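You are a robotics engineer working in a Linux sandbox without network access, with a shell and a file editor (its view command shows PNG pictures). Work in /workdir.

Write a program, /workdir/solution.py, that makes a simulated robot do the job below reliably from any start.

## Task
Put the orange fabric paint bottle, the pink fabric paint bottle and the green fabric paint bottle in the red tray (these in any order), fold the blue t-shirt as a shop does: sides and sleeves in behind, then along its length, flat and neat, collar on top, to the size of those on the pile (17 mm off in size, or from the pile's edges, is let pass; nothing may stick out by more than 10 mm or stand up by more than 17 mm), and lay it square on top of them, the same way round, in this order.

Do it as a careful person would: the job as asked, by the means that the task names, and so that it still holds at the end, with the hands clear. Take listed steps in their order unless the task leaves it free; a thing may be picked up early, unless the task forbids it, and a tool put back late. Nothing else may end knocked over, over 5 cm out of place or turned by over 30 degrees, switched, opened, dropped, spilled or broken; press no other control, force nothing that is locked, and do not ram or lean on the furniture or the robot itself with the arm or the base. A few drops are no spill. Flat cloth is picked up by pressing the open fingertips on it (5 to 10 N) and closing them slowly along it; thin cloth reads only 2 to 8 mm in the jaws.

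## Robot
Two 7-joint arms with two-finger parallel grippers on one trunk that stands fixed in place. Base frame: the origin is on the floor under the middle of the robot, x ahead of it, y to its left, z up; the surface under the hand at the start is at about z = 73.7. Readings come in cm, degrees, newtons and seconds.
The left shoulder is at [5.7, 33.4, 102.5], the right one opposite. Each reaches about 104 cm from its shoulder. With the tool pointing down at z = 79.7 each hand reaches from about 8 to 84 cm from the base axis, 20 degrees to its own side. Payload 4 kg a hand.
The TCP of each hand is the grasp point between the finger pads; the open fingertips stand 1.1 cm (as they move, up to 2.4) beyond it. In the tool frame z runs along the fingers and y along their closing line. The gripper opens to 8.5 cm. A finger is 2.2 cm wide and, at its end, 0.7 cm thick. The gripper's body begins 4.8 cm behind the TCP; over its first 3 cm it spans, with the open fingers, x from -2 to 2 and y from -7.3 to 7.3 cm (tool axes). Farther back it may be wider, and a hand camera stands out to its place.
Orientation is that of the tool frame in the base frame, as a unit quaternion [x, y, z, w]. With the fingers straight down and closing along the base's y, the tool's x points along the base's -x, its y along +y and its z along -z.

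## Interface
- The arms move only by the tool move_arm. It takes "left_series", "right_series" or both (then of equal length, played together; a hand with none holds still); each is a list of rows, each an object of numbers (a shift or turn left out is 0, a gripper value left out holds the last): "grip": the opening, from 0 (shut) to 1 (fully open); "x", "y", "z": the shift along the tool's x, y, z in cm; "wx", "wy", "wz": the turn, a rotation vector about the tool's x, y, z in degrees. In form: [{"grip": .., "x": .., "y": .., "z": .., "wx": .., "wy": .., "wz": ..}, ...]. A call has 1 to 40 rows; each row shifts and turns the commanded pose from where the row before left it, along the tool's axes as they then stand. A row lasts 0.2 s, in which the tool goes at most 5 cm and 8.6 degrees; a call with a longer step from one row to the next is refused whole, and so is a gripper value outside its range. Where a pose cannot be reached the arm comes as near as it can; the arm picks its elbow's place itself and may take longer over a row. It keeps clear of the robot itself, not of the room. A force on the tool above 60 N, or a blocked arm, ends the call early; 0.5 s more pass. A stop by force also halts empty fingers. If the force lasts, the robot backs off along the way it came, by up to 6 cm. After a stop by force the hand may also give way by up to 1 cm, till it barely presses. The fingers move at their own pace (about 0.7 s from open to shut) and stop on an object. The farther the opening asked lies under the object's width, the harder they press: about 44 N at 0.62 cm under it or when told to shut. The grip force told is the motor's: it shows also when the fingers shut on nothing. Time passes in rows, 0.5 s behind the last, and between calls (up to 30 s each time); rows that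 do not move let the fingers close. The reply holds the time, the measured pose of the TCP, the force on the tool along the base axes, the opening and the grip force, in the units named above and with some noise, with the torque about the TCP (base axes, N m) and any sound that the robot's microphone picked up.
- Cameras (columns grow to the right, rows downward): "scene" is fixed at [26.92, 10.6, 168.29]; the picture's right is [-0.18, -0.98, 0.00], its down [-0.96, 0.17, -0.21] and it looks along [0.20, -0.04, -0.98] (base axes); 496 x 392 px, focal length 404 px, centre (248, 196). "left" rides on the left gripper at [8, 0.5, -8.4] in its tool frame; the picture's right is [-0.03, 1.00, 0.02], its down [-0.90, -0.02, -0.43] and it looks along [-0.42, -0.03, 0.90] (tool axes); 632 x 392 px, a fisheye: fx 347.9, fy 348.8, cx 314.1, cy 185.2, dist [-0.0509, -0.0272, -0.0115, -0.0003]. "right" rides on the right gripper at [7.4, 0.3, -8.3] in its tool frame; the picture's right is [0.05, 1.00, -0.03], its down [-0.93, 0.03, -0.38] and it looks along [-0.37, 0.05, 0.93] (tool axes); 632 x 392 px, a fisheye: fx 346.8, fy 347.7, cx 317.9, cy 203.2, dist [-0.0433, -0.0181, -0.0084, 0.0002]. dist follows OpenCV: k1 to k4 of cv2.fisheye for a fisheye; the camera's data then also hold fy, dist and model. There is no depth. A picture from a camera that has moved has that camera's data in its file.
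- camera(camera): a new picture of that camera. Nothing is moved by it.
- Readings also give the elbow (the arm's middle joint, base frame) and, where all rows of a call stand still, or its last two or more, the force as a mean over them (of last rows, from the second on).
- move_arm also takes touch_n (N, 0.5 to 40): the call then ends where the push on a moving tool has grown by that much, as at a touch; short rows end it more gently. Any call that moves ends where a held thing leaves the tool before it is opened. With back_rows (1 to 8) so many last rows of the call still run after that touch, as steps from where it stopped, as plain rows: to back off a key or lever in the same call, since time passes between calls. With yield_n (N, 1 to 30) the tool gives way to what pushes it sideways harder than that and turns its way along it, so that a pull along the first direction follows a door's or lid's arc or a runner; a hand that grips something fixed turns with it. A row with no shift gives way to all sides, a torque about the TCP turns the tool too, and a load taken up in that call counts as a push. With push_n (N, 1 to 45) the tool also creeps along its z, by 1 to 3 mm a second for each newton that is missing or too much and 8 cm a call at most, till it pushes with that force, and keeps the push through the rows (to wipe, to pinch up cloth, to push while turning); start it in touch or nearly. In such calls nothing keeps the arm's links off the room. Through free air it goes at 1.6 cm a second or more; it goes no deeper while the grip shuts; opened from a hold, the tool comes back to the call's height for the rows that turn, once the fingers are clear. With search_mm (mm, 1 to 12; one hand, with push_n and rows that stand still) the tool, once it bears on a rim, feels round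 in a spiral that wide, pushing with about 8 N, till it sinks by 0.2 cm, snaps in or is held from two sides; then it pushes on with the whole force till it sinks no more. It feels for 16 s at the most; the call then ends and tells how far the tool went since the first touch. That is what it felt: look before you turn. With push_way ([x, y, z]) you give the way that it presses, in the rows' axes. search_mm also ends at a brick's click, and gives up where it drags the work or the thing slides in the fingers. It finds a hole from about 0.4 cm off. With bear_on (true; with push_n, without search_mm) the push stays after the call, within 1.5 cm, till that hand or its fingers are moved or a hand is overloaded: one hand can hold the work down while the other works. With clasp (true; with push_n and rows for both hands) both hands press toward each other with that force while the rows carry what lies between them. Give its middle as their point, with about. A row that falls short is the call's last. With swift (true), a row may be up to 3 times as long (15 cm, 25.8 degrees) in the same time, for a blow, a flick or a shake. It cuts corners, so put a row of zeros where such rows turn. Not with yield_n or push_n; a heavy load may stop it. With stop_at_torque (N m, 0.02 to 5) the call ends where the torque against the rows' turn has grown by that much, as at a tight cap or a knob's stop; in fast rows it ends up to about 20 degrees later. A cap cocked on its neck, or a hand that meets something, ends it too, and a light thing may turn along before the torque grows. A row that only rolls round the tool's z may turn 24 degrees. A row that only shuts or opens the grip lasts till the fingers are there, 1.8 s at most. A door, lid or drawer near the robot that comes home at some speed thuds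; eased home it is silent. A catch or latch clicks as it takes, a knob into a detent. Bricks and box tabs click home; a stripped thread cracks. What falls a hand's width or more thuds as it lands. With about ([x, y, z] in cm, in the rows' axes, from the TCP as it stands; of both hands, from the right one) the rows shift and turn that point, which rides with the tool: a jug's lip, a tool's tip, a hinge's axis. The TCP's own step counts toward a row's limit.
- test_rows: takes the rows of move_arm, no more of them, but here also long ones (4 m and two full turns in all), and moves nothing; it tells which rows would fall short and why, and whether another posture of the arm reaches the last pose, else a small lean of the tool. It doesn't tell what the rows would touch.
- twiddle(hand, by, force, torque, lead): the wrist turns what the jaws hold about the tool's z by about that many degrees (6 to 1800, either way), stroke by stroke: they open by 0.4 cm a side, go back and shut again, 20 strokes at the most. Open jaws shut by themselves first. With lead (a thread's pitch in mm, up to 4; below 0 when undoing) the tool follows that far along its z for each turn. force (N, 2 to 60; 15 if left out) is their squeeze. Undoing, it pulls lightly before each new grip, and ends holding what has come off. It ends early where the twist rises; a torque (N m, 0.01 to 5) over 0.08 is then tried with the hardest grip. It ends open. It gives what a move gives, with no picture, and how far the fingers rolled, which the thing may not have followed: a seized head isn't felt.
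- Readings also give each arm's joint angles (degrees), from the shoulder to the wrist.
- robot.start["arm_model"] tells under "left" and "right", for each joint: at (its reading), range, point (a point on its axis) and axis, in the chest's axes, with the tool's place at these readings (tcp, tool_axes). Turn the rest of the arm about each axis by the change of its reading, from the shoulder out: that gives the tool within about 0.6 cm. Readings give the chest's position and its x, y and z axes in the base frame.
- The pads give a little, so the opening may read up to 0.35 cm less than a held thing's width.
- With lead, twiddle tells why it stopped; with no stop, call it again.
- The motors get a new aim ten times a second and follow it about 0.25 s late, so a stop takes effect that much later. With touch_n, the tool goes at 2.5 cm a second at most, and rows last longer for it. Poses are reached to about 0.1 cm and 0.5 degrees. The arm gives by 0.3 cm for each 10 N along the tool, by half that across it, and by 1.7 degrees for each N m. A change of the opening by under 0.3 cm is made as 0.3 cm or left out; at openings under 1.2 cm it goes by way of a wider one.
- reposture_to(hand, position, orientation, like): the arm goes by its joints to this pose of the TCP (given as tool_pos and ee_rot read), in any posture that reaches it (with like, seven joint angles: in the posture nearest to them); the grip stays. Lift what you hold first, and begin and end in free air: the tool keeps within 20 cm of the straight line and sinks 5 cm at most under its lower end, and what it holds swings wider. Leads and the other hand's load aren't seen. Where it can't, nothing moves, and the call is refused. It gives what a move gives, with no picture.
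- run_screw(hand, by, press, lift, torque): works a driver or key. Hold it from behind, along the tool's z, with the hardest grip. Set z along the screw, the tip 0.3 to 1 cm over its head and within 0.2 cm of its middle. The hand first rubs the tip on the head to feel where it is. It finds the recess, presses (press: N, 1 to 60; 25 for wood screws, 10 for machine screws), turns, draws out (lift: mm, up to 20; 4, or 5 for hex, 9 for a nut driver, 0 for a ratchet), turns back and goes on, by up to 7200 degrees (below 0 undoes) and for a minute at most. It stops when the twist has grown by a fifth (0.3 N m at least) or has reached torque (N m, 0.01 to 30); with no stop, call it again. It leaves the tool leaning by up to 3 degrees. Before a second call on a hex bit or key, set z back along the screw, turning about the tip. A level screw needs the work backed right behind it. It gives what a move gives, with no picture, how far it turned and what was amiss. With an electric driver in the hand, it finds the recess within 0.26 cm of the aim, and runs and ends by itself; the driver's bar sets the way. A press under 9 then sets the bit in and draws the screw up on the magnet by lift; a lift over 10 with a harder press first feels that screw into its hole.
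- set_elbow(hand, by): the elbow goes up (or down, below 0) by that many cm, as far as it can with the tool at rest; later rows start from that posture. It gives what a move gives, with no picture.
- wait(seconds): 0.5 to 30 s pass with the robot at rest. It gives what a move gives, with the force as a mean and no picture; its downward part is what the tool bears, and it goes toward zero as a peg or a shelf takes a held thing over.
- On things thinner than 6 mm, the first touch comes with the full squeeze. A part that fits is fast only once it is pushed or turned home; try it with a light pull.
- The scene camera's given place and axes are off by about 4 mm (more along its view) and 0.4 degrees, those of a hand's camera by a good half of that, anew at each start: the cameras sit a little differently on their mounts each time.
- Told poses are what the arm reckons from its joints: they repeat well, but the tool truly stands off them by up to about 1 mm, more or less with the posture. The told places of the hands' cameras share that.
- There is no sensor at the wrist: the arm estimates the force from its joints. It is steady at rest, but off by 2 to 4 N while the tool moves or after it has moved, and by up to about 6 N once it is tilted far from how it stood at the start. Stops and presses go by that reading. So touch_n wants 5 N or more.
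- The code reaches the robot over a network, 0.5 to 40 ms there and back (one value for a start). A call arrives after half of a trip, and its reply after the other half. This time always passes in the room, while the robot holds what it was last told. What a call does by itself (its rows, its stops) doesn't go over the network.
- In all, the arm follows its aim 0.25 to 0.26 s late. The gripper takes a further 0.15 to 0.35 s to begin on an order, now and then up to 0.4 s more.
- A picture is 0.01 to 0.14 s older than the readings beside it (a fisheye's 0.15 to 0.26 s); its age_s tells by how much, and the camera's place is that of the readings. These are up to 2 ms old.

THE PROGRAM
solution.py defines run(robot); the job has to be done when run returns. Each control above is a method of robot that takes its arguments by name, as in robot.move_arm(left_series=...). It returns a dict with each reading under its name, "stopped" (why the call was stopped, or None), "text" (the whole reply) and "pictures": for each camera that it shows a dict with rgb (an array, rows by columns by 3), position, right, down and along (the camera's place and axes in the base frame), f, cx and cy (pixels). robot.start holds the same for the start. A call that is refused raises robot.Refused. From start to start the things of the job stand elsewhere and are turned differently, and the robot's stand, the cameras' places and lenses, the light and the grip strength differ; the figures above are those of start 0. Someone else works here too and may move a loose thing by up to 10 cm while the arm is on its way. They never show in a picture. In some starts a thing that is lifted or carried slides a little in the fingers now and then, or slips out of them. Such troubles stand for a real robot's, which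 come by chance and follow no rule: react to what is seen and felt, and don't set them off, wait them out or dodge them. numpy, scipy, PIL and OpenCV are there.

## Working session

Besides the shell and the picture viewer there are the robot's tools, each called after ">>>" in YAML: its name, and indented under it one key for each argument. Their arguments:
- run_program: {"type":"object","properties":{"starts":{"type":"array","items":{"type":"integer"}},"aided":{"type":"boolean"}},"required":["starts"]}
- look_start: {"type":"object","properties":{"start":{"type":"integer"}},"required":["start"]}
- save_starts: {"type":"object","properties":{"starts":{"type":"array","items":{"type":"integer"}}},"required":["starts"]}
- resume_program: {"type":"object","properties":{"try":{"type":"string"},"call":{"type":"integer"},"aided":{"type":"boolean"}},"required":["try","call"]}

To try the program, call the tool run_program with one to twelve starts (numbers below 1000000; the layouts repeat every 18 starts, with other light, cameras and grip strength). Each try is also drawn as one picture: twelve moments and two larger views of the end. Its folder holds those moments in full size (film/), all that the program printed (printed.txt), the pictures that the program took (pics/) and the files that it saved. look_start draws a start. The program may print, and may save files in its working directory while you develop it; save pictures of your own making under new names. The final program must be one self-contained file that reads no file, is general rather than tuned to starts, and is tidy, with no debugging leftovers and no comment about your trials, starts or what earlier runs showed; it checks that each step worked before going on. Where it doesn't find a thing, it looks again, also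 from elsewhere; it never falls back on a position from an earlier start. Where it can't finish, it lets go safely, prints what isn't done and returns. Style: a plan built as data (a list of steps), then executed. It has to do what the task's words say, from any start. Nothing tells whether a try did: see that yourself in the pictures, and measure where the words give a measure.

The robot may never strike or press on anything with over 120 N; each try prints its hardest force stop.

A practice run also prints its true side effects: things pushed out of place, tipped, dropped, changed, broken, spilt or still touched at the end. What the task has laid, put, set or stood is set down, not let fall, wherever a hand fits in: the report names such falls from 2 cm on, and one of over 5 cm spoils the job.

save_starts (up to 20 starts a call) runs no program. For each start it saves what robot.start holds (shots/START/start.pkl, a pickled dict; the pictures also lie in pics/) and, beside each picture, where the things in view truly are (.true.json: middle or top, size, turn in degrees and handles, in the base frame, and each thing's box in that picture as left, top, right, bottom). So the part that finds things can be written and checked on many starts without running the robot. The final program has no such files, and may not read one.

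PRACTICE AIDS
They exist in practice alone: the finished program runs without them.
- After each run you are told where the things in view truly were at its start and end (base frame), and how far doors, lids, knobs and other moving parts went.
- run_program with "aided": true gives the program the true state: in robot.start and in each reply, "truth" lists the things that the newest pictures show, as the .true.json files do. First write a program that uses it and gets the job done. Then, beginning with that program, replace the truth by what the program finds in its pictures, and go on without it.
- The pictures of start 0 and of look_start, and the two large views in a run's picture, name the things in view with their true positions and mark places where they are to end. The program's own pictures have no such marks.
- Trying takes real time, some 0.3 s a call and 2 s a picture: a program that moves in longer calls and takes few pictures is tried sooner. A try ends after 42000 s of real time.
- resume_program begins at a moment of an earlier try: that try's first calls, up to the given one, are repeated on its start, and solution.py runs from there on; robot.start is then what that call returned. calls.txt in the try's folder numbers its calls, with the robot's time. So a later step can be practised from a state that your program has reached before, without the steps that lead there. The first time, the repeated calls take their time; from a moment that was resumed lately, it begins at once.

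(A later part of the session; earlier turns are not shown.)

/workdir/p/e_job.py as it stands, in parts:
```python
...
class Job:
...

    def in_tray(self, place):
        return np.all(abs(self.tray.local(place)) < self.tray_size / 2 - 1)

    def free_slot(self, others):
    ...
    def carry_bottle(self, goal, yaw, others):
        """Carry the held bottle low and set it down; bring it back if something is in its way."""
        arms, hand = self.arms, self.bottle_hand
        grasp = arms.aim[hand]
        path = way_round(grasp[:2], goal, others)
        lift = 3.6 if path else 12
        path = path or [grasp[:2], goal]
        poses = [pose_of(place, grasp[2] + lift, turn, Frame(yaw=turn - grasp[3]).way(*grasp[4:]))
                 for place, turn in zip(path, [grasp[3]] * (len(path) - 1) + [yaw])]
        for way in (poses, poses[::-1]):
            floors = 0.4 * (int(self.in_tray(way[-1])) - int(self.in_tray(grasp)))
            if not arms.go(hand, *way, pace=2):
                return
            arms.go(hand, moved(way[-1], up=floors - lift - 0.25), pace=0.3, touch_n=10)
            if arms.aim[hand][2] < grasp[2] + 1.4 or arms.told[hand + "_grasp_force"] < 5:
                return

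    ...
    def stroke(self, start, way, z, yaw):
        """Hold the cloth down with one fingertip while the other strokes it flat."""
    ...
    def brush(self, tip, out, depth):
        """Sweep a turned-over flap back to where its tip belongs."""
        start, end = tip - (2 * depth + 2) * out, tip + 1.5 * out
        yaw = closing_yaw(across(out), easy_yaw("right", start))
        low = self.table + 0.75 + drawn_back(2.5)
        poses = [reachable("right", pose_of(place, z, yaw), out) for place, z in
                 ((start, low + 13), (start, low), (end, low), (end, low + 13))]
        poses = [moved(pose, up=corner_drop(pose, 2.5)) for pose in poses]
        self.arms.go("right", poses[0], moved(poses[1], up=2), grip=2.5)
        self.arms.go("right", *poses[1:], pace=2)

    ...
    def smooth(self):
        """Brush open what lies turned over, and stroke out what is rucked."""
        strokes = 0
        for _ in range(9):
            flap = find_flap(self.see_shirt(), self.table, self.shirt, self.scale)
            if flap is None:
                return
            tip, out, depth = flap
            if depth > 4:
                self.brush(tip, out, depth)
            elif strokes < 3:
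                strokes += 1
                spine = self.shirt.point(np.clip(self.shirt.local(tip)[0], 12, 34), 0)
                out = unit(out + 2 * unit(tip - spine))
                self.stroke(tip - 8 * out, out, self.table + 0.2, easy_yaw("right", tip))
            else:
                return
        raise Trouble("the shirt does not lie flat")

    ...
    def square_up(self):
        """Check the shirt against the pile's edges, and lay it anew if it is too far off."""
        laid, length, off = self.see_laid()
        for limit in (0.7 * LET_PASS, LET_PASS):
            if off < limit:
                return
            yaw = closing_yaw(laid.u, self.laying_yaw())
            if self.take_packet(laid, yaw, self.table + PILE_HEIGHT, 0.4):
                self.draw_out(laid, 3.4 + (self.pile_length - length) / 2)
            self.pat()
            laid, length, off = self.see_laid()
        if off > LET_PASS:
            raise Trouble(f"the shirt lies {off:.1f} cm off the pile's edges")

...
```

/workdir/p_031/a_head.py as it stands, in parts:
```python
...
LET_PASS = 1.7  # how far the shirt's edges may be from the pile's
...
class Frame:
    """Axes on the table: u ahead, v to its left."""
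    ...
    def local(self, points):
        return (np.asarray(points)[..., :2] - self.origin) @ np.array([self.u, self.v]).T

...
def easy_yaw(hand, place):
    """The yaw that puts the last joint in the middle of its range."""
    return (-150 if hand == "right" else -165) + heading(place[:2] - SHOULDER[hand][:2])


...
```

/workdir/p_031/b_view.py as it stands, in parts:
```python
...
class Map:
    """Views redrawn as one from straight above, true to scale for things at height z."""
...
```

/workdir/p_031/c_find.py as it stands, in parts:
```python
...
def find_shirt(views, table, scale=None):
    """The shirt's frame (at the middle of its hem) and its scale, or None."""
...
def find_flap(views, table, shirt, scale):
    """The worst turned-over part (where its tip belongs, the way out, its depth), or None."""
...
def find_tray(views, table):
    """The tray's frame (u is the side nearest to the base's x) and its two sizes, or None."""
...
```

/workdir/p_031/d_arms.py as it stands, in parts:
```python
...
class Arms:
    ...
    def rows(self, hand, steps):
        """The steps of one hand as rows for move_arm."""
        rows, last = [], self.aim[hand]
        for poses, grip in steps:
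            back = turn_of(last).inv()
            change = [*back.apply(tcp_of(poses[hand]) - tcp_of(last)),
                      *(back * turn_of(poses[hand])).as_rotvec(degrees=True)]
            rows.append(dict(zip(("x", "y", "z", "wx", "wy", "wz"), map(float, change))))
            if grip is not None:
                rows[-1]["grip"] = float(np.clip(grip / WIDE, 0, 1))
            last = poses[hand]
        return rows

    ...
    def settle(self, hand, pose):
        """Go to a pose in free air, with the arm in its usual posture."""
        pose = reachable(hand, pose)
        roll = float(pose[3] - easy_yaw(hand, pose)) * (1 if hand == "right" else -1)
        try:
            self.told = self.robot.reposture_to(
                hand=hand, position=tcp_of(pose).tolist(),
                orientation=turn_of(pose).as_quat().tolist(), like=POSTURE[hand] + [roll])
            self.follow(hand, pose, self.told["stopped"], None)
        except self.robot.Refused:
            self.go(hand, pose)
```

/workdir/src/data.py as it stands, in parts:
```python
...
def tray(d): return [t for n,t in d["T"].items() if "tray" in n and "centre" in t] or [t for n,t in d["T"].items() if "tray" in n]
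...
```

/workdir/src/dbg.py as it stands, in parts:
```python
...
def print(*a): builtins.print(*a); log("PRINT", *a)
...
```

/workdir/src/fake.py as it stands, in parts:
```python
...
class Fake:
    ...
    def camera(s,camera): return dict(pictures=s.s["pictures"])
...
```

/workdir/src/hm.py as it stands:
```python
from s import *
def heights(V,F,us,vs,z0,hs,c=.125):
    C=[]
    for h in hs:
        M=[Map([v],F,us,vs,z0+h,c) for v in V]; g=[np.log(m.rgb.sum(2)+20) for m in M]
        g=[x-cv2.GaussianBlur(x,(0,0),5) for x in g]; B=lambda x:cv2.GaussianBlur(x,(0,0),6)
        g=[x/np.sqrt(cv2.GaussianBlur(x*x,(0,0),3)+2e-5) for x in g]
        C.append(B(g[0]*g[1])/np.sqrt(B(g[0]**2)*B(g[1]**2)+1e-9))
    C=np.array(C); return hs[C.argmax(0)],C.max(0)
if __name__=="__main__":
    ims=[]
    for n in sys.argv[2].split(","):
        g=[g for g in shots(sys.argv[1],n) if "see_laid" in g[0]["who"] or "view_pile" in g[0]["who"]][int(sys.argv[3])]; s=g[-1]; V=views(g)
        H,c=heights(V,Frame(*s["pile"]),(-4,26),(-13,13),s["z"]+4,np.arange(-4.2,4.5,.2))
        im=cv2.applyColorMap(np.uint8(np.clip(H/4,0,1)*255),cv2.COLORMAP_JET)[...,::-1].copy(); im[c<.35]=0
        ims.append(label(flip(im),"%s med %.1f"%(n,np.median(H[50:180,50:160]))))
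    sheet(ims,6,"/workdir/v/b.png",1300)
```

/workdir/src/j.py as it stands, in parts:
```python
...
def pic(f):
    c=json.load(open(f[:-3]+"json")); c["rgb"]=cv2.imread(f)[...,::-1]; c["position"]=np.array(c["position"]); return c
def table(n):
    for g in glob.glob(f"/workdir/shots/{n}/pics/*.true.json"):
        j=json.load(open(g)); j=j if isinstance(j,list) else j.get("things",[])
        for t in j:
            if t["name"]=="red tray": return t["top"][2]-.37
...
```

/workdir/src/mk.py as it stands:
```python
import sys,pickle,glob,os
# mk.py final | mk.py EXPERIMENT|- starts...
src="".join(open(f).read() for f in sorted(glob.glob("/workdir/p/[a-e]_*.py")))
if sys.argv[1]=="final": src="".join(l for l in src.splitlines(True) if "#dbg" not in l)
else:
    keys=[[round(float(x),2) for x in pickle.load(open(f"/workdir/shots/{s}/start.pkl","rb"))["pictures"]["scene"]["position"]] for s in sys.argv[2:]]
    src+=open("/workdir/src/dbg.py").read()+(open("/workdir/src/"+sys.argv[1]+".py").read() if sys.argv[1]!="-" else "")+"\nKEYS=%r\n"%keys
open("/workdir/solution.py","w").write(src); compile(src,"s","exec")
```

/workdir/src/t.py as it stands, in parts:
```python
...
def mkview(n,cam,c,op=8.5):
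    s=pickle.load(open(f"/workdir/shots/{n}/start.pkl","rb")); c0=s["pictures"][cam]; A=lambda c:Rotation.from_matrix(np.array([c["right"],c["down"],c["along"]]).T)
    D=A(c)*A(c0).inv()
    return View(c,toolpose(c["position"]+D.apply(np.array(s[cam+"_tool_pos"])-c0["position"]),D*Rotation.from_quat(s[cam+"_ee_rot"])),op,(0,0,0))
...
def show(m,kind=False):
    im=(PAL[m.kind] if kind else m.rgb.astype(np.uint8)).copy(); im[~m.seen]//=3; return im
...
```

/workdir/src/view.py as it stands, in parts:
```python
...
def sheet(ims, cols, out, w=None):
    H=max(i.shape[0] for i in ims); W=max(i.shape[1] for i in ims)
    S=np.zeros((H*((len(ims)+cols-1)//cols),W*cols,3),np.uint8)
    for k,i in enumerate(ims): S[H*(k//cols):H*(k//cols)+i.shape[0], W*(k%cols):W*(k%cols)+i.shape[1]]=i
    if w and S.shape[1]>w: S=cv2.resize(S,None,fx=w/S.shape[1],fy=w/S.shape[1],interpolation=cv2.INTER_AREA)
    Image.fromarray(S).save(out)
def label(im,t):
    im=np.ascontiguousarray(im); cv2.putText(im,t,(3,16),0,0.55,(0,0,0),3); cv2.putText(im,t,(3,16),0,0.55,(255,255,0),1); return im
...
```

```bash
cd /workdir && grep -E "carry|take_bottle" runs/036_start3031/log.txt | head -16 | cut -c1-260; echo; grep -E "smooth|find_flap" runs/036_start3021/log.txt | grep -v -E "TAG|snap|scan r " | cut -c1-220; sed -n 118,175p runs/034_start3021/calls.txt | sed 's/ s / /;s/move_arm/m/;s/reposture_to/R/;s/camera/C/' | tr '\n' ';'
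cat > solution.py <<'E'
def run(robot):
    print(robot.start["text"][:900])
    for cam in ("scene","left","right"):
        r=robot.camera(camera=cam)
E
```

```text
 t 42.5 stow/fetch/take_bottle l 2 [  44.7   20.4   86.4 -124.1   -0.1   -0.1] F [-0.1, -0.4, 1.0] open 5.83 0.2 [ 24  24   9 108  -5  48 -69]
 t 46.3 stow/fetch/take_bottle l 2 [  44.7   20.4   78.6 -124.1   -0.1   -0.1] F [-0.3, -0.3, 1.2] open 5.83 0.1 [ 23  33   7 113  -7  35 -67] touch_n
 t 47.4 stow/fetch/take_bottle l 1 [  44.7   20.4   78.6 -124.1   -0.1   -0.1] F [-0.5, 0.0, 1.2] open 4.31 0.1 [ 23  33   7 113  -7  35 -67]
 t 48.7 stow/fetch/take_bottle l 1 [  44.7   20.4   78.6 -124.1   -0.1   -0.1] F [-0.3, -0.1, 1.2] open 4.03 0.1 [ 23  33   7 113  -7  35 -67]
 t 49.9 stow/fetch/take_bottle l 1 [  44.7   20.4   78.6 -124.1   -0.1   -0.1] F [-0.4, 0.3, 1.7] open 3.63 0.1 [ 23  33   7 113  -7  35 -67]
 t 51.1 stow/fetch/take_bottle l 1 [  44.7   20.4   78.6 -124.1   -0.1   -0.1] F [-0.4, 0.2, 1.8] open 3.56 6.8 [ 23  33   7 113  -7  35 -67]
 t 52.1 stow/fetch/take_bottle l 1 [  44.7   20.4   78.7 -124.1   -0.1   -0.1] F [-0.4, 0.1, 1.9] open 3.53 16.5 [ 23  33   7 113  -7  35 -67]
 t 53.0 stow/fetch/carry_bottle l 2 [  44.7   20.4   82.3 -124.2    0.1   -0.1] F [-1.1, -0.5, -1.4] open 3.53 16.8 [ 24  28   8 111  -6  41 -68]
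SHOT 6 stow/fetch/carry_bottle/snap left 
TAG carry [('fabric paint', [44.6, 20.3, 83.7], -104.0), ('fabric paint', [28.5, 11.6, 80.1], 12.0), ('fabric paint', [28.2, 3.8, 80.1], -86.0), ('bottle tray', [42.9, 8.5, 76.0], -90.0)]
 t 54.2 stow/fetch/carry_bottle l 3 [  45.6   16.    82.2 -124.1   -0.1   -0.1] F [0.6, 0.9, -0.3] open 3.53 16.6 [ 29  31   8 106  -6  43 -73]
SHOT 7 stow/fetch/carry_bottle/snap left 
TAG carry [('fabric paint', [45.5, 15.9, 83.7], -104.0), ('fabric paint', [28.5, 11.6, 80.1], 12.0), ('fabric paint', [28.2, 3.8, 80.1], -86.0), ('bottle tray', [42.9, 8.5, 76.0], -90.0)]
 t 55.8 stow/fetch/carry_bottle l 5 [  46.5   11.7   82.2 -158.7    0.2   -0.1] F [-0.1, -0.3, 0.9] open 3.53 17.1 [ 27  33  -1 101   1  45 -50]
SHOT 8 stow/fetch/carry_bottle/snap left 
TAG carry [('fabric paint', [46.4, 11.7, 83.7], -139.0), ('fabric paint', [28.5, 11.6, 80.1], 12.0), ('fabric paint', [28.2, 3.8, 80.1], -86.0), ('bottle tray', [42.9, 8.5, 76.0], -90.0)]

SHOT 33 smooth/see_shirt/search/scan right [[-0.1, -16.7, 0.1], [0.2, 16.7, 0.1], [34.5, 15.7, 1.3], [34.6, -25.3, 0.2]] neck [43.3, 0.0, 0.1] mid 0.3 top 3.0
SHOT 34 smooth/see_shirt/search/scan right [[-0.1, -16.7, 0.1], [0.2, 16.7, 0.1], [34.5, 15.7, 1.3], [34.6, -25.3, 0.2]] neck [43.3, 0.0, 0.1] mid 0.3 top 3.0
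  FOUND find_flap ([71.4  17.13] [0.1  0.99] 8.73)
 t 184.0 smooth/brush r 8 [ 69.4  -2.2  77.6 -96.2   0.2   2.2] F [1.7, -0.5, -0.8] open 2.5 0.0 [ 21  70 -18  34  15  77  54]
 t 188.3 smooth/brush r 18 [ 71.6  18.6  89.3 -96.1   4.5  43.2] F [1.7, -0.1, 3.8] open 2.5 0.0 [ 16  70 -38  33  -2  57  62]
SHOT 37 smooth/see_shirt/search/scan right [[0.7, -16.0, 0.1], [0.5, 17.2, 0.1], [34.6, 24.3, 0.2], [35.2, -24.3, 0.1]] neck [43.7, 1.1, 0.1] mid 0.2 top 1.7
SHOT 38 smooth/see_shirt/search/scan right [[0.7, -16.0, 0.1], [0.5, 17.2, 0.1], [34.6, 24.3, 0.2], [35.2, -24.3, 0.1]] neck [43.7, 1.1, 0.1] mid 0.2 top 1.7
  FOUND find_flap ([70.76 17.82] [-0.22  0.97] 3.22)
 t 198.6 smooth/stroke r 14 [  72.    10.6   75.3 -170.8   15.7    4. ] F [0.0, -0.1, 5.2] open 1.29 0.1 [ 35  72  -4  33  11  60 -31]
 t 201.6 smooth/stroke r 10 [  71.4   14.1   75.4 -171.5   16.7    4.7] F [-0.2, -1.5, 0.4] open 8.5 0.0 [ 38  75  -3  27  11  63 -33] push_n
 t 202.9 smooth/stroke r 4 [  71.5   14.1   90.  -171.2   20.     7.3] F [0.5, -0.1, 1.5] open 8.5 0.0 [ 38  64  -3  27  10  69 -32]
SHOT 41 smooth/see_shirt/search/scan right [[0.7, -16.3, 0.1], [0.2, 16.9, 0.1], [33.8, 25.1, 0.2], [35.3, -24.4, 0.1]] neck [43.4, 1.1, 0.1] mid 0.2 top 1.5
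SHOT 42 smooth/see_shirt/search/scan right [[0.7, -16.3, 0.1], [0.2, 16.9, 0.1], [33.8, 25.1, 0.2], [35.3, -24.4, 0.1]] neck [43.4, 1.1, 0.1] mid 0.2 top 1.5
  FOUND find_flap ([69.91 18.1 ] [-0.43  0.9 ] 2.14)
 t 216.1 smooth/stroke r 13 [  71.7   11.    75.3 -166.1   15.3    5.5] F [-0.9, -0.5, 3.9] open 1.33 0.1 [ 35  72  -3  34   8  59 -25]
 t 219.1 smooth/stroke r 10 [  70.9   14.5   75.4 -166.3   15.3    5.4] F [-1.4, -2.1, 0.7] open 8.5 0.0 [ 38  75  -2  26   8  64 -27] push_n
 t 220.4 smooth/stroke r 4 [  70.9   14.5   89.9 -166.3   18.9    8.1] F [0.5, -0.3, 1.2] open 8.5 0.1 [ 38  64  -2  27   8  70 -26]
SHOT 45 smooth/see_shirt/search/scan right [[0.6, -16.4, 0.1], [-0.0, 16.9, 0.1], [33.5, 25.5, 0.3], [35.5, -24.1, 0.1]] neck [43.3, 1.5, 0.1] mid 0.2 top 1.4
SHOT 46 smooth/see_shirt/search/scan right [[0.6, -16.4, 0.1], [-0.0, 16.9, 0.1], [33.5, 25.5, 0.3], [35.5, -24.1, 0.1]] neck [43.3, 1.5, 0.1] mid 0.2 top 1.4
  FOUND find_flap None
118 199.3 C;119 201.6 m;120 201.6 C;121 204.2 m;122 208.3 m;123 211.0 R;124 212.7 m;125 212.7 C;126 215.0 m;127 215.0 C;128 218.6 m;129 221.5 m;130 222.8 m;131 228.7 R;132 229.6 m;133 229.6 C;134 231.9 m;135 231.9 C;136 235.5 m;137 238.4 m;138 239.7 m;139 245.7 R;140 246.6 m;141 246.6 C;142 248.9 m;143 248.9 C;144 252.1 m;145 255.0 m;146 256.3 m;147 261.4 R;148 262.4 m;149 262.4 C;150 264.7 m;151 264.7 C;152 267.4 R;153 268.3 m;154 268.3 C;155 270.4 m;156 270.4 C;157 274.7 m;158 277.4 m;159 279.5 m;160 281.8 m;161 282.8 m;162 287.0 R;163 288.7 m;164 288.7 C;165 289.6 R;166 290.5 m;167 290.6 C;168 293.5 m;169 300.6 m;170 303.8 m;171 306.1 m;172 307.8 m;173 310.7 m;174 312.1 m;175 317.9 R;
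```

>>> resume_program:
  try: "034_start3031"
  call: 27
  aided: true

```text
start 3031: the program ran to its end; ended at 55 s after 3 calls; force stops 0; side effects: fabric paint orange is still touched; picture: runs/037_start3031/film.png
truly, at the start (base frame, cm): fabric paint bottle middle [44.7, 20.2, 80.1], turned -104.0 degrees; red tray top [42.9, 8.5, 75.3], turned -90.0 degrees; fabric paint bottle middle [28.5, 11.6, 80.1], turned 12.0 degrees; fabric paint bottle middle [28.2, 3.8, 80.1], turned -86.0 degrees; blue t-shirt middle [46.8, -22.0, 75.1], its own corners (two of the hem, then the upper outer ends) [[23.5, -38.5, 75.1], [23.7, -5.2, 75.1], [58.4, 3.1, 75.2], [58.1, -47.3, 75.2]], the middle of its top edge [67.1, -22.2, 75.0], 100% lying open; bottle tray middle [42.9, 8.5, 76.0], turned -90.0 degrees; ribbon reel middle [75.0, 37.9, 75.9], turned -102.0 degrees
truly, at the end (base frame, cm): fabric paint bottle middle [46.4, 11.4, 81.7], turned -137.0 degrees; red tray top [42.2, 4.1, 75.3], turned -102.0 degrees; fabric paint bottle middle [28.5, 11.6, 80.1], turned 12.0 degrees; fabric paint bottle middle [28.2, 3.8, 80.1], turned -86.0 degrees; blue t-shirt middle [46.8, -22.0, 75.1], its own corners (two of the hem, then the upper outer ends) [[23.5, -38.5, 75.1], [23.7, -5.2, 75.1], [58.4, 3.1, 75.1], [58.1, -47.3, 75.1]], the middle of its top edge [67.1, -22.2, 75.0], 100% lying open; bottle tray middle [42.2, 4.1, 76.0], turned -102.0 degrees; folded white t-shirt middle [36.9, -61.9, 77.8]; folded yellow t-shirt middle [37.2, -61.1, 75.9]
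time: 55.0
left_tool_pos: [46.45, 11.44, 84.58]
left_ee_rot: [0.983, 0.185, 0.0, 0.0]
left_force: [0.4, 1.1, -0.4]
left_ft_torque: [-0.09, 0.13, -0.06]
left_opening: 3.47
left_grasp_force: 17.5
left_joint angles: [27.1, 33.7, -1.2, 100.6, 1.0, 45.6, -50.1]
left_elbow: [27.02, 22.9, 137.49]
right_tool_pos: [42.02, -45.0, 104.36]
right_ee_rot: [0.706, 0.708, 0.001, 0.0]
right_force: [0.0, -0.8, -0.7]
right_ft_torque: [0.12, -0.02, -0.12]
right_opening: 0.0
right_grasp_force: 29.1
right_joint angles: [-34.4, 11.5, -19.2, 94.7, 3.8, 74.3, 104.7]
right_elbow: [12.5, -38.09, 143.68]
left joints allow a turn about the tool's z of: [280.0, -180.0]
chest position: [0.01, -0.0, 102.5]
chest axes: [[1.0, 0.0, -0.0001], [0.0, 1.0, 0.0], [0.0001, 0.0, 1.0]]
```

>>> resume_program:
  try: "034_start3031"
  call: 26
  aided: true

```text
start 3031: the program ran to its end; ended at 53 s after 3 calls; force stops 0; side effects: fabric paint orange is still touched; picture: runs/038_start3031/film.png
truly, at the start (base frame, cm): fabric paint bottle middle [44.7, 20.2, 80.1], turned -104.0 degrees; red tray top [42.9, 8.5, 75.3], turned -90.0 degrees; fabric paint bottle middle [28.5, 11.6, 80.1], turned 12.0 degrees; fabric paint bottle middle [28.2, 3.8, 80.1], turned -86.0 degrees; blue t-shirt middle [46.8, -22.0, 75.1], its own corners (two of the hem, then the upper outer ends) [[23.5, -38.5, 75.1], [23.7, -5.2, 75.1], [58.4, 3.1, 75.2], [58.1, -47.3, 75.2]], the middle of its top edge [67.1, -22.2, 75.0], 100% lying open; bottle tray middle [42.9, 8.5, 76.0], turned -90.0 degrees; ribbon reel middle [75.0, 37.9, 75.9], turned -102.0 degrees
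truly, at the end (base frame, cm): fabric paint bottle middle [44.6, 20.3, 80.1], turned -104.0 degrees; red tray top [42.9, 8.5, 75.3], turned -90.0 degrees; fabric paint bottle middle [28.5, 11.6, 80.1], turned 12.0 degrees; fabric paint bottle middle [28.2, 3.8, 80.1], turned -86.0 degrees; blue t-shirt middle [46.8, -22.0, 75.1], its own corners (two of the hem, then the upper outer ends) [[23.5, -38.5, 75.1], [23.7, -5.2, 75.1], [58.4, 3.1, 75.1], [58.1, -47.3, 75.1]], the middle of its top edge [67.1, -22.2, 75.0], 100% lying open; bottle tray middle [42.9, 8.5, 76.0], turned -90.0 degrees; folded white t-shirt middle [36.9, -61.9, 77.8]; folded yellow t-shirt middle [37.2, -61.1, 75.9]
time: 52.4
left_tool_pos: [44.68, 20.35, 81.06]
left_ee_rot: [0.884, 0.468, 0.002, 0.0]
left_force: [-0.3, -0.2, 1.2]
left_mean force: [-0.49, -0.05, 1.32]
left_ft_torque: [0.01, 0.05, 0.03]
left_opening: 3.53
left_grasp_force: 16.5
left_joint angles: [23.1, 32.7, 7.1, 112.8, -6.5, 34.7, -67.5]
left_elbow: [27.2, 24.59, 137.79]
right_tool_pos: [42.02, -44.98, 104.38]
right_ee_rot: [0.706, 0.708, 0.001, 0.0]
right_force: [0.0, -1.0, -0.2]
right_mean force: [-0.11, -1.0, -0.25]
right_ft_torque: [0.15, -0.07, -0.06]
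right_opening: 0.0
right_grasp_force: 29.2
right_joint angles: [-34.4, 11.6, -19.2, 94.7, 3.8, 74.3, 104.7]
right_elbow: [12.51, -38.1, 143.7]
left joints allow a turn about the tool's z of: [310.0, -160.0]
chest position: [0.0, -0.0, 102.5]
chest axes: [[1.0, 0.0, 0.0], [0.0, 1.0, 0.0], [0.0, 0.0, 1.0]]
```

```bash
cd /workdir && python3 src/mk.py final && cd src && cat > q4.py <<'E'
from j import *
n=3021; z=table(n); fs=[f for f in sorted(glob.glob(f"/workdir/runs/034_start{n}/pics/*_right.png")) if 145<int(f.split("/")[-1][:3])<200]; ims=[]
for a,b in zip(fs[::2],fs[1::2]):
    V=[mkview(n,"right",pic(f)) for f in (a,b)]; r=find_tray(V,z); S,k=find_shirt(V,z); fl=find_flap(V,z,S,k)
    print(a[-13:-10],b[-13:-10],"tray %.1f,%.1f,%.0f"%(*r[0].origin,r[0].yaw),"shirt",S.origin.round(1),round(S.yaw),"flap",fl and [np.round(x,1) for x in fl], fl and (abs(Frame((56.6,19.8),6).local(fl[0]))-(7,5.7)).round(1))
    ims.append(label(flip(show(Map(V,Frame(),(44,92),(-8,32),z+.4,.14))),a[-13:-10]))
sheet(ims[:5],5,"/workdir/v/a.png",1400)
E
python3 q4.py; cd ..; for d in runs/029_* runs/031_* runs/034_*; do echo -n "${d##*start}:$(ls $d/pics | grep -c left.png) "; done
```

```text
146 152 tray 57.0,19.8,5 shirt [40.8 -9.1] 10 flap [array([70.4, 23.9]), array([0., 1.]), np.float64(18.8)] [ 7.2 -3.1]
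154 161 tray 57.0,19.8,5 shirt [42.2 -9.3] 10 flap [array([69.3, 20.9]), array([-0.6,  0.8]), np.float64(3.1)] [ 5.8 -5.5]
163 170 tray 57.0,19.8,6 shirt [42.2 -9.3] 10 flap [array([70.8, 21.9]), array([-0.3,  0.9]), np.float64(3.1)] [ 7.3 -5.1]
173 180 tray 56.9,19.8,6 shirt [42.2 -9.3] 10 flap [array([63.6, 15.6]), array([-0.9,  0.4]), np.float64(2.4)] [-0.5 -0.8]
182 185 tray 55.8,21.4,14 shirt [42.3 -9.3] 9 flap [array([76.4, 16.8]), array([0.8, 0.6]), np.float64(1.2)] [12.4 -0.7]
187 196 tray 55.8,21.5,15 shirt [42.1 -9.3] 9 flap [array([71.2, 22.2]), array([-0.1,  1. ]), np.float64(6.6)] [ 7.8 -4.8]
3006:17 3007:17 3008:17 3009:17 3010:17 3011:17 3012:17 3013:17 3014:17 3015:17 3016:17 3017:17 3018:17 3019:17 3020:17 3021:20 3022:17 3023:17 3024:17 3025:20 3026:17 3027:17 3028:17 3029:17 3030:17 3031:20 
```

View /workdir/v/a.png

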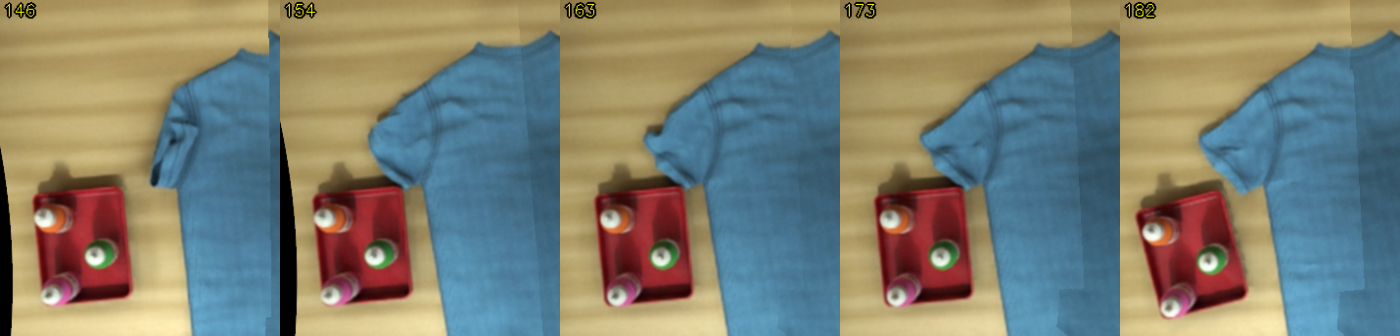

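```bash
cd /workdir && cp -r p p_034 && python3 - <<'E'
f="p/e_job.py"; s=open(f).read()
def sub(a,b,n=1):
    global s
    assert s.count(a)==n,(a,s.count(a)); s=s.replace(a,b)
sub('''    def in_tray(self, place):
        return np.all(abs(self.tray.local(place)) < self.tray_size / 2 - 1)
''','''    def in_tray(self, place, margin=1.0):
        return np.all(abs(self.tray.local(place)) < self.tray_size / 2 - margin)

    def short_of_tray(self, end, way):
        """The end of a move along way, cut short so that the fingers keep clear of the tray."""
        while self.in_tray(end, -3.5):
            end = end - 0.5 * way
        return end
''')
sub('''        lift = 3.6 if path else 12
''','''        lift = 4.9 if path else 12  # clears the tray's rim even if the bottle slides down
''')
sub("start, end = tip - (2 * depth + 2) * out, tip + 1.5 * out","start, end = tip - (2 * depth + 2) * out, self.short_of_tray(tip + 1.5 * out, out)")
sub('''                self.stroke(tip - 8 * out, out, self.table + 0.2, easy_yaw("right", tip))
''','''                start = self.short_of_tray(tip, out) - 8 * out
                self.stroke(start, out, self.table + 0.2, easy_yaw("right", tip))
''')
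sub("(0.7 * LET_PASS, LET_PASS)","(0.9 * LET_PASS, LET_PASS)")
open(f,"w").write(s)
E
python3 src/mk.py final && python3 src/fake.py | tail -3; awk 'length>100' solution.py
for n in 3021 3025; do echo $n; sed -n 14,112p runs/034_start$n/calls.txt | awk '{printf "%s%.1f ", substr($4,1,1), $2-p; p=$2}'; echo; done
```

```text
ok 
3021
m34.8 c0.0 m1.7 c0.0 m3.1 c0.0 m1.5 m3.7 m1.1 m1.2 m1.2 m1.2 m1.1 m3.3 m2.9 m1.7 m1.3 r3.8 m1.5 c0.0 m1.7 c0.0 r3.0 m0.9 c0.0 m1.5 c0.0 m3.6 c0.0 m1.0 m3.6 m1.1 m1.2 m1.2 m1.2 m1.1 m1.2 m0.9 m1.1 r3.2 m1.5 c0.0 m1.6 c0.0 m3.4 c0.0 m1.0 m3.6 m1.3 m1.2 m1.3 m1.2 m1.1 m2.3 m2.9 m1.7 m1.3 r4.6 m1.3 c0.0 m1.7 c0.0 r3.0 m0.9 c0.0 m1.7 c0.0 m3.8 c0.0 m1.4 m3.7 m1.1 m1.2 m1.2 m1.2 m1.1 m3.4 m2.9 m1.6 m1.4 r2.7 m1.5 c0.0 m2.3 c0.0 r4.1 r3.5 m1.7 c0.0 m1.7 c0.0 r1.8 m1.0 c0.0 m1.1 c0.0 r0.9 m0.9 c0.0 
3025
m36.8 c0.0 m1.6 c0.0 m4.2 c0.0 m1.5 m3.6 m1.3 m1.2 m1.3 m1.2 m1.1 m4.0 m2.9 m1.5 m1.3 r6.2 m1.5 c0.0 m1.6 c0.0 r3.1 m0.9 c0.0 m1.6 c0.0 m3.7 c0.0 m1.5 m3.6 m1.1 m1.2 m1.3 m1.2 m0.9 m1.4 m2.3 m2.9 m1.6 m1.5 r5.5 m1.5 c0.0 m1.6 c0.0 r3.1 m0.9 c0.0 m1.6 c0.0 m4.2 c0.0 m1.5 m3.6 m1.3 m1.3 m1.2 m1.2 m0.9 m1.1 m1.2 r3.6 m1.6 c0.0 m1.5 c0.1 m4.2 c0.0 m1.5 m3.6 m1.1 m1.3 m1.2 m1.2 m1.1 m3.3 m3.0 m1.5 m1.5 r3.0 m1.5 c0.0 m1.7 c0.0 r5.1 r3.6 m1.7 c0.0 m1.7 c0.1 r2.1 m0.9 c0.0 m1.2 c0.0 r1.1 m0.9 c0.0 
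```

>>> run_program:
  starts: [3021,3025,3031,1039,3032,3033,3034,3035,3036,3037,3038,3039]

```text
start 3021: the program ran to its end; ended at 463 s after 238 calls; force stops 0; side effects: none; picture: runs/039_start3021/film.png
truly, at the start (base frame, cm): fabric paint bottle middle [42.1, 21.7, 79.4], turned -89.0 degrees; red tray top [56.6, 19.8, 75.2], turned -84.0 degrees; fabric paint bottle middle [42.6, 15.9, 79.4], turned -44.0 degrees; fabric paint bottle middle [39.0, 8.2, 79.4], turned -80.0 degrees; blue t-shirt middle [63.5, -10.3, 75.1], its own corners (two of the hem, then the upper outer ends) [[42.2, -29.0, 74.9], [38.9, 4.2, 74.9], [73.1, 6.9, 76.1], [77.6, -33.9, 75.0]], the middle of its top edge [83.5, -7.8, 74.9], 100% lying open; bottle tray middle [56.6, 19.8, 75.9], turned -84.0 degrees
truly, at the end (base frame, cm): fabric paint bottle middle [60.3, 22.8, 79.8], turned -133.0 degrees; red tray top [56.6, 19.8, 75.2], turned -84.0 degrees; fabric paint bottle middle [51.1, 22.0, 79.8], turned -68.0 degrees; fabric paint bottle middle [55.8, 16.8, 79.8], turned -25.0 degrees; blue t-shirt middle [68.9, -53.9, 79.7], its own corners (two of the hem, then the upper outer ends) [[73.2, -45.1, 79.0], [79.0, -47.6, 79.6], [64.9, -48.4, 80.7], [75.5, -55.4, 79.6]], the middle of its top edge [76.8, -44.7, 78.9], 27% lying open; folded white t-shirt middle [70.0, -52.8, 77.5]; folded yellow t-shirt middle [69.9, -51.9, 75.7]; bottle tray middle [56.6, 19.8, 75.9], turned -84.0 degrees

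start 3025: the program ran to its end; ended at 443 s after 220 calls; force stops 0; side effects: none; picture: runs/039_start3025/film.png
truly, at the start (base frame, cm): fabric paint bottle middle [27.2, 15.5, 77.9], turned -88.0 degrees; red tray top [46.5, 12.1, 73.7], turned -94.0 degrees; fabric paint bottle middle [33.9, 14.5, 77.9], turned -78.0 degrees; fabric paint bottle middle [34.2, 2.8, 77.9], turned -78.0 degrees; blue t-shirt middle [48.7, -18.7, 73.6], its own corners (two of the hem, then the upper outer ends) [[25.0, -32.8, 74.7], [26.5, -0.8, 73.5], [61.7, 5.9, 73.6], [58.6, -44.5, 73.6]], the middle of its top edge [68.9, -19.9, 73.5], 100% lying open; bottle tray middle [46.5, 12.1, 74.5], turned -94.0 degrees; folded white t-shirt middle [40.3, -56.7, 76.3]; folded yellow t-shirt middle [40.9, -56.1, 74.3]
truly, at the end (base frame, cm): fabric paint bottle middle [50.3, 14.6, 78.3], turned -99.0 degrees; red tray top [46.5, 12.1, 73.7], turned -94.0 degrees; fabric paint bottle middle [42.2, 15.0, 78.3], turned -104.0 degrees; fabric paint bottle middle [45.5, 9.3, 78.3], turned -20.0 degrees; blue t-shirt middle [38.9, -56.9, 78.3], its own corners (two of the hem, then the upper outer ends) [[48.8, -54.8, 78.0], [48.9, -60.4, 77.9], [42.8, -52.3, 78.4], [41.6, -62.2, 77.9]], the middle of its top edge [50.5, -57.7, 78.3], 26% lying open; folded white t-shirt middle [40.3, -56.7, 76.1]; folded yellow t-shirt middle [40.9, -56.1, 74.3]; bottle tray middle [46.5, 12.1, 74.5], turned -94.0 degrees

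start 3031: the program ran to its end; ended at 485 s after 252 calls; force stops 0; side effects: none; picture: runs/039_start3031/film.png
truly, at the start (base frame, cm): fabric paint bottle middle [44.7, 20.2, 80.1], turned -104.0 degrees; red tray top [42.9, 8.5, 75.3], turned -90.0 degrees; fabric paint bottle middle [28.5, 11.6, 80.1], turned 12.0 degrees; fabric paint bottle middle [28.2, 3.8, 80.1], turned -86.0 degrees; blue t-shirt middle [46.8, -22.0, 75.1], its own corners (two of the hem, then the upper outer ends) [[23.5, -38.5, 75.1], [23.7, -5.2, 75.1], [58.4, 3.1, 75.2], [58.1, -47.3, 75.2]], the middle of its top edge [67.1, -22.2, 75.0], 100% lying open; bottle tray middle [42.9, 8.5, 76.0], turned -90.0 degrees; ribbon reel middle [75.0, 37.9, 75.9], turned -102.0 degrees
truly, at the end (base frame, cm): fabric paint bottle middle [46.3, 11.6, 80.5], turned -139.0 degrees; red tray top [42.9, 8.5, 75.3], turned -90.0 degrees; fabric paint bottle middle [39.3, 11.7, 80.5], turned -25.0 degrees; fabric paint bottle middle [42.2, 5.6, 80.5], turned 167.0 degrees; blue t-shirt middle [35.2, -62.5, 79.8], its own corners (two of the hem, then the upper outer ends) [[42.5, -54.7, 79.6], [45.9, -61.4, 79.4], [35.6, -56.0, 80.2], [40.2, -66.7, 79.6]], the middle of its top edge [45.8, -57.2, 79.1], 28% lying open; folded white t-shirt middle [36.9, -62.0, 77.7]; folded yellow t-shirt middle [37.2, -61.1, 75.8]; ribbon reel middle [75.0, 37.9, 75.9], turned -102.0 degrees

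start 1039: the program ran to its end; ended at 435 s after 219 calls; force stops 0; side effects: none; picture: runs/039_start1039/film.png
truly, at the start (base frame, cm): fabric paint bottle middle [51.4, 24.4, 78.3], turned -145.0 degrees; red tray top [59.2, 12.1, 74.2], turned -88.0 degrees; fabric paint bottle middle [40.8, 10.4, 78.3], turned -14.0 degrees; fabric paint bottle middle [56.2, 1.2, 78.3], turned -83.0 degrees; blue t-shirt middle [65.1, -17.8, 74.1], its own corners (two of the hem, then the upper outer ends) [[60.5, -21.5, 75.8], [40.6, -2.9, 74.2], [74.9, 7.3, 74.0], [76.7, -43.0, 74.0]], the middle of its top edge [84.6, -17.5, 73.9], 94% lying open; bottle tray middle [59.2, 12.1, 74.9], turned -88.0 degrees
truly, at the end (base frame, cm): fabric paint bottle middle [63.3, 14.6, 78.7], turned -178.0 degrees; red tray top [59.2, 12.1, 74.2], turned -88.0 degrees; fabric paint bottle middle [54.4, 14.5, 78.7], turned -38.0 degrees; fabric paint bottle middle [58.2, 9.8, 78.7], turned -128.0 degrees; blue t-shirt middle [58.1, -63.0, 78.8], its own corners (two of the hem, then the upper outer ends) [[69.3, -59.1, 78.6], [68.7, -69.4, 78.7], [61.4, -58.4, 79.7], [60.5, -68.2, 78.8]], the middle of its top edge [69.4, -63.6, 78.0], 27% lying open; folded white t-shirt middle [59.7, -63.1, 76.5]; folded yellow t-shirt middle [60.4, -62.6, 74.7]

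start 3032: the program ran to its end; ended at 419 s after 214 calls; force stops 0; side effects: none; picture: runs/039_start3032/film.png
truly, at the start (base frame, cm): fabric paint bottle middle [37.3, 18.8, 79.7], turned 65.0 degrees; red tray top [53.9, 11.2, 75.3], turned -93.0 degrees; fabric paint bottle middle [34.0, 8.5, 79.7], turned -102.0 degrees; fabric paint bottle middle [41.4, 2.8, 79.7], turned -81.0 degrees; blue t-shirt middle [56.4, -19.4, 75.2], its own corners (two of the hem, then the upper outer ends) [[32.3, -34.8, 75.1], [34.1, -1.6, 75.2], [69.2, 5.1, 75.3], [66.5, -45.3, 75.3]], the middle of its top edge [76.6, -20.5, 75.1], 100% lying open; bottle tray middle [53.9, 11.2, 76.0], turned -93.0 degrees; folded white t-shirt middle [42.0, -52.0, 77.9]; folded yellow t-shirt middle [42.6, -51.4, 75.9]
truly, at the end (base frame, cm): fabric paint bottle middle [58.1, 14.1, 80.1], turned 38.0 degrees; red tray top [53.9, 11.2, 75.3], turned -93.0 degrees; fabric paint bottle middle [50.6, 14.4, 80.1], turned -117.0 degrees; fabric paint bottle middle [53.0, 7.9, 80.1], turned -35.0 degrees; blue t-shirt middle [40.1, -52.1, 79.9], its own corners (two of the hem, then the upper outer ends) [[50.7, -48.8, 79.8], [48.8, -54.4, 80.1], [44.1, -46.1, 80.4], [42.4, -58.1, 79.7]], the middle of its top edge [51.8, -52.5, 79.2], 27% lying open; folded white t-shirt middle [41.9, -52.0, 77.7]; folded yellow t-shirt middle [42.6, -51.4, 75.9]

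start 3033: the program ran to its end; ended at 453 s after 226 calls; force stops 0; side effects: none; picture: runs/039_start3033/film.png
truly, at the start (base frame, cm): fabric paint bottle middle [33.4, 19.5, 79.2], turned 178.0 degrees; red tray top [46.9, 14.1, 75.1], turned -92.0 degrees; fabric paint bottle middle [28.0, 6.7, 79.2], turned -104.0 degrees; fabric paint bottle middle [38.6, 3.9, 79.2], turned -91.0 degrees; blue t-shirt middle [49.8, -16.8, 75.0], its own corners (two of the hem, then the upper outer ends) [[26.5, -32.5, 74.8], [27.4, 0.7, 74.8], [59.1, -6.2, 75.9], [61.2, -41.7, 74.9]], the middle of its top edge [69.9, -16.4, 74.8], 100% lying open; bottle tray middle [46.9, 14.1, 75.8], turned -92.0 degrees; ribbon reel middle [79.4, 43.5, 75.7], turned 76.0 degrees
truly, at the end (base frame, cm): fabric paint bottle middle [50.9, 17.2, 79.6], turned 151.0 degrees; red tray top [46.9, 14.1, 75.1], turned -92.0 degrees; fabric paint bottle middle [42.6, 17.7, 79.6], turned -120.0 degrees; fabric paint bottle middle [46.1, 10.7, 79.6], turned -41.0 degrees; blue t-shirt middle [35.3, -62.3, 79.5], its own corners (two of the hem, then the upper outer ends) [[46.6, -65.8, 79.8], [43.5, -69.3, 80.0], [40.8, -58.2, 80.4], [33.7, -68.8, 79.4]], the middle of its top edge [44.8, -68.3, 79.9], 26% lying open; folded white t-shirt middle [37.4, -63.7, 77.4]; folded yellow t-shirt middle [38.3, -63.5, 75.5]; bottle tray middle [46.9, 14.1, 75.8], turned -92.0 degrees

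start 3034: the program ran to its end; ended at 417 s after 211 calls; force stops 0; side effects: none; picture: runs/039_start3034/film.png
truly, at the start (base frame, cm): fabric paint bottle middle [35.9, 16.5, 78.6], turned -86.0 degrees; red tray top [52.6, 10.4, 73.8], turned -88.0 degrees; fabric paint bottle middle [35.8, 9.0, 78.6], turned -119.0 degrees; fabric paint bottle middle [51.0, 0.0, 78.6], turned -84.0 degrees; blue t-shirt middle [57.6, -20.0, 73.6], its own corners (two of the hem, then the upper outer ends) [[34.9, -37.3, 73.6], [34.0, -4.0, 73.6], [68.4, 5.6, 73.7], [69.7, -44.9, 73.7]], the middle of its top edge [77.8, -19.4, 73.5], 100% lying open; bottle tray middle [52.6, 10.4, 74.5], turned -88.0 degrees; folded white t-shirt middle [48.4, -57.5, 76.3]; folded yellow t-shirt middle [49.0, -56.9, 74.4]
truly, at the end (base frame, cm): fabric paint bottle middle [56.3, 13.4, 79.0], turned -114.0 degrees; red tray top [52.6, 10.4, 73.8], turned -88.0 degrees; fabric paint bottle middle [48.1, 13.2, 79.0], turned -141.0 degrees; fabric paint bottle middle [51.6, 8.0, 79.0], turned -30.0 degrees; blue t-shirt middle [47.2, -57.5, 78.3], its own corners (two of the hem, then the upper outer ends) [[57.9, -55.6, 77.9], [56.3, -61.5, 77.7], [51.3, -53.0, 78.6], [49.9, -62.9, 78.1]], the middle of its top edge [58.4, -59.2, 77.5], 28% lying open; folded white t-shirt middle [48.3, -57.5, 76.1]; folded yellow t-shirt middle [49.0, -56.9, 74.3]

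start 3035: the program ran to its end; ended at 467 s after 233 calls; force stops 0; side effects: none; picture: runs/039_start3035/film.png
truly, at the start (base frame, cm): 
truly, at the end (base frame, cm): fabric paint bottle middle [53.5, 22.5, 78.7], turned -125.0 degrees; red tray top [49.8, 19.0, 73.4], turned -87.0 degrees; fabric paint bottle middle [45.7, 22.2, 78.7], turned -99.0 degrees; fabric paint bottle middle [49.0, 16.1, 78.7], turned -46.0 degrees; blue t-shirt middle [54.8, -54.7, 77.6], its own corners (two of the hem, then the upper outer ends) [[64.7, -56.9, 77.7], [62.5, -58.4, 77.9], [60.1, -50.6, 78.3], [55.7, -61.1, 77.7]], the middle of its top edge [66.0, -58.3, 77.2], 27% lying open; folded white t-shirt middle [57.0, -55.6, 75.6]; folded yellow t-shirt middle [57.8, -55.2, 73.9]; bottle tray middle [49.8, 19.0, 74.1], turned -87.0 degrees

start 3036: the program ran to its end; ended at 488 s after 241 calls; force stops 0; side effects: none; picture: runs/039_start3036/film.png
truly, at the start (base frame, cm): fabric paint bottle middle [37.9, 27.3, 79.2], turned 17.0 degrees; red tray top [44.4, 17.1, 74.8], turned -92.0 degrees; fabric paint bottle middle [31.4, 20.6, 79.2], turned -100.0 degrees; fabric paint bottle middle [29.1, 8.7, 79.2], turned -80.0 degrees; blue t-shirt middle [47.9, -13.1, 74.7], its own corners (two of the hem, then the upper outer ends) [[38.5, -13.8, 76.1], [24.8, 3.7, 74.6], [59.8, 11.2, 74.6], [57.8, -39.2, 74.6]], the middle of its top edge [67.6, -14.3, 74.5], 97% lying open; bottle tray middle [44.4, 17.1, 75.4], turned -92.0 degrees
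truly, at the end (base frame, cm): fabric paint bottle middle [48.5, 19.7, 79.5], turned -16.0 degrees; red tray top [44.4, 17.1, 74.8], turned -92.0 degrees; fabric paint bottle middle [38.8, 19.9, 79.5], turned -128.0 degrees; fabric paint bottle middle [42.8, 15.0, 79.5], turned -104.0 degrees; blue t-shirt middle [50.3, -55.0, 78.9], its own corners (two of the hem, then the upper outer ends) [[59.6, -59.6, 79.0], [57.9, -60.1, 79.5], [56.6, -51.7, 79.5], [49.5, -62.0, 79.0]], the middle of its top edge [60.1, -60.9, 79.0], 27% lying open; folded white t-shirt middle [51.7, -56.2, 76.9]; folded yellow t-shirt middle [52.7, -56.1, 75.2]; bottle tray middle [44.4, 17.1, 75.4], turned -92.0 degrees; ribbon reel middle [76.7, 46.0, 75.4], turned 61.0 degrees

start 3037: the program ran to its end; ended at 432 s after 222 calls; force stops 0; side effects: none; picture: runs/039_start3037/film.png
truly, at the start (base frame, cm): fabric paint bottle middle [51.4, 24.4, 78.3], turned -145.0 degrees; red tray top [59.2, 12.1, 74.2], turned -88.0 degrees; fabric paint bottle middle [40.8, 10.4, 78.3], turned -14.0 degrees; fabric paint bottle middle [56.2, 1.2, 78.3], turned -83.0 degrees; blue t-shirt middle [65.1, -17.8, 74.1], its own corners (two of the hem, then the upper outer ends) [[60.5, -21.5, 75.8], [40.6, -2.9, 74.2], [75.0, 7.3, 74.0], [76.7, -43.1, 74.0]], the middle of its top edge [84.6, -17.6, 73.9], 94% lying open; bottle tray middle [59.2, 12.1, 74.9], turned -88.0 degrees
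truly, at the end (base frame, cm): fabric paint bottle middle [64.0, 14.7, 78.7], turned -177.0 degrees; red tray top [59.2, 12.1, 74.2], turned -88.0 degrees; fabric paint bottle middle [54.7, 14.5, 78.7], turned -38.0 degrees; fabric paint bottle middle [58.5, 9.6, 78.7], turned -33.0 degrees; blue t-shirt middle [57.4, -62.5, 78.6], its own corners (two of the hem, then the upper outer ends) [[68.2, -63.1, 78.3], [66.0, -66.4, 78.9], [61.2, -57.8, 78.9], [57.9, -68.9, 78.7]], the middle of its top edge [68.6, -64.9, 78.1], 27% lying open; folded white t-shirt middle [59.6, -63.1, 76.5]; folded yellow t-shirt middle [60.4, -62.6, 74.7]

start 3038: the program ran to its end; ended at 474 s after 243 calls; force stops 0; side effects: none; picture: runs/039_start3038/film.png
truly, at the start (base frame, cm): fabric paint bottle middle [44.0, 17.1, 79.5], turned -86.0 degrees; red tray top [59.2, 13.8, 74.9], turned -96.0 degrees; fabric paint bottle middle [40.5, 12.0, 79.5], turned -112.0 degrees; fabric paint bottle middle [57.1, 4.1, 79.5], turned -101.0 degrees; blue t-shirt middle [61.3, -16.7, 74.9], its own corners (two of the hem, then the upper outer ends) [[56.8, -24.6, 76.4], [39.0, 1.1, 75.7], [74.3, 7.1, 74.7], [69.3, -43.1, 74.8]], the middle of its top edge [80.5, -18.9, 74.7], 93% lying open; bottle tray middle [59.2, 13.8, 75.6], turned -96.0 degrees
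truly, at the end (base frame, cm): fabric paint bottle middle [63.0, 16.1, 79.9], turned -112.0 degrees; red tray top [59.2, 13.8, 74.9], turned -96.0 degrees; fabric paint bottle middle [55.2, 17.0, 79.9], turned -134.0 degrees; fabric paint bottle middle [57.9, 11.7, 79.9], turned -63.0 degrees; blue t-shirt middle [52.8, -64.3, 79.1], its own corners (two of the hem, then the upper outer ends) [[53.4, -54.3, 78.7], [57.0, -55.7, 79.1], [48.0, -59.6, 79.8], [58.4, -62.5, 79.0]], the middle of its top edge [55.1, -52.5, 78.7], 28% lying open; folded yellow t-shirt middle [52.8, -62.0, 75.3]

start 3039: the program ran to its end; ended at 432 s after 225 calls; force stops 0; side effects: none; picture: runs/039_start3039/film.png
truly, at the start (base frame, cm): fabric paint bottle middle [42.1, 21.7, 79.4], turned -89.0 degrees; red tray top [56.6, 19.8, 75.2], turned -84.0 degrees; fabric paint bottle middle [42.6, 15.9, 79.4], turned -44.0 degrees; fabric paint bottle middle [39.0, 8.2, 79.4], turned -80.0 degrees; blue t-shirt middle [63.5, -10.3, 75.1], its own corners (two of the hem, then the upper outer ends) [[42.2, -29.0, 74.9], [38.9, 4.2, 74.9], [73.1, 6.9, 76.1], [77.6, -33.9, 75.0]], the middle of its top edge [83.5, -7.8, 74.9], 100% lying open; bottle tray middle [56.6, 19.8, 75.9], turned -84.0 degrees
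truly, at the end (base frame, cm): fabric paint bottle middle [60.4, 23.0, 79.8], turned -128.0 degrees; red tray top [56.6, 19.8, 75.2], turned -84.0 degrees; fabric paint bottle middle [51.6, 22.4, 79.8], turned -68.0 degrees; fabric paint bottle middle [56.2, 16.9, 79.8], turned -25.0 degrees; blue t-shirt middle [68.3, -54.8, 79.6], its own corners (two of the hem, then the upper outer ends) [[72.2, -44.5, 79.1], [78.0, -48.9, 79.6], [63.2, -50.6, 80.1], [75.3, -57.6, 79.5]], the middle of its top edge [77.3, -46.5, 79.2], 27% lying open; folded white t-shirt middle [70.0, -52.8, 77.6]; folded yellow t-shirt middle [69.9, -51.9, 75.7]; bottle tray middle [56.6, 19.8, 75.9], turned -84.0 degrees
```

>>> save_starts:
  starts: [3032,3033,3034,3035,3036,3037,3038,3039]

```text
shots/3032: start.pkl, pics/000_scene.true.json, pics/000_right.true.json, pics/000_left.true.json
shots/3033: start.pkl, pics/000_scene.true.json, pics/000_right.true.json, pics/000_left.true.json
shots/3034: start.pkl, pics/000_scene.true.json, pics/000_right.true.json, pics/000_left.true.json
shots/3035: start.pkl, 
shots/3036: start.pkl, pics/000_scene.true.json, pics/000_right.true.json, pics/000_left.true.json
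shots/3037: start.pkl, pics/000_scene.true.json, pics/000_right.true.json, pics/000_left.true.json
shots/3038: start.pkl, pics/000_scene.true.json, pics/000_right.true.json, pics/000_left.true.json
shots/3039: start.pkl, pics/000_scene.true.json, pics/000_right.true.json, pics/000_left.true.json
```

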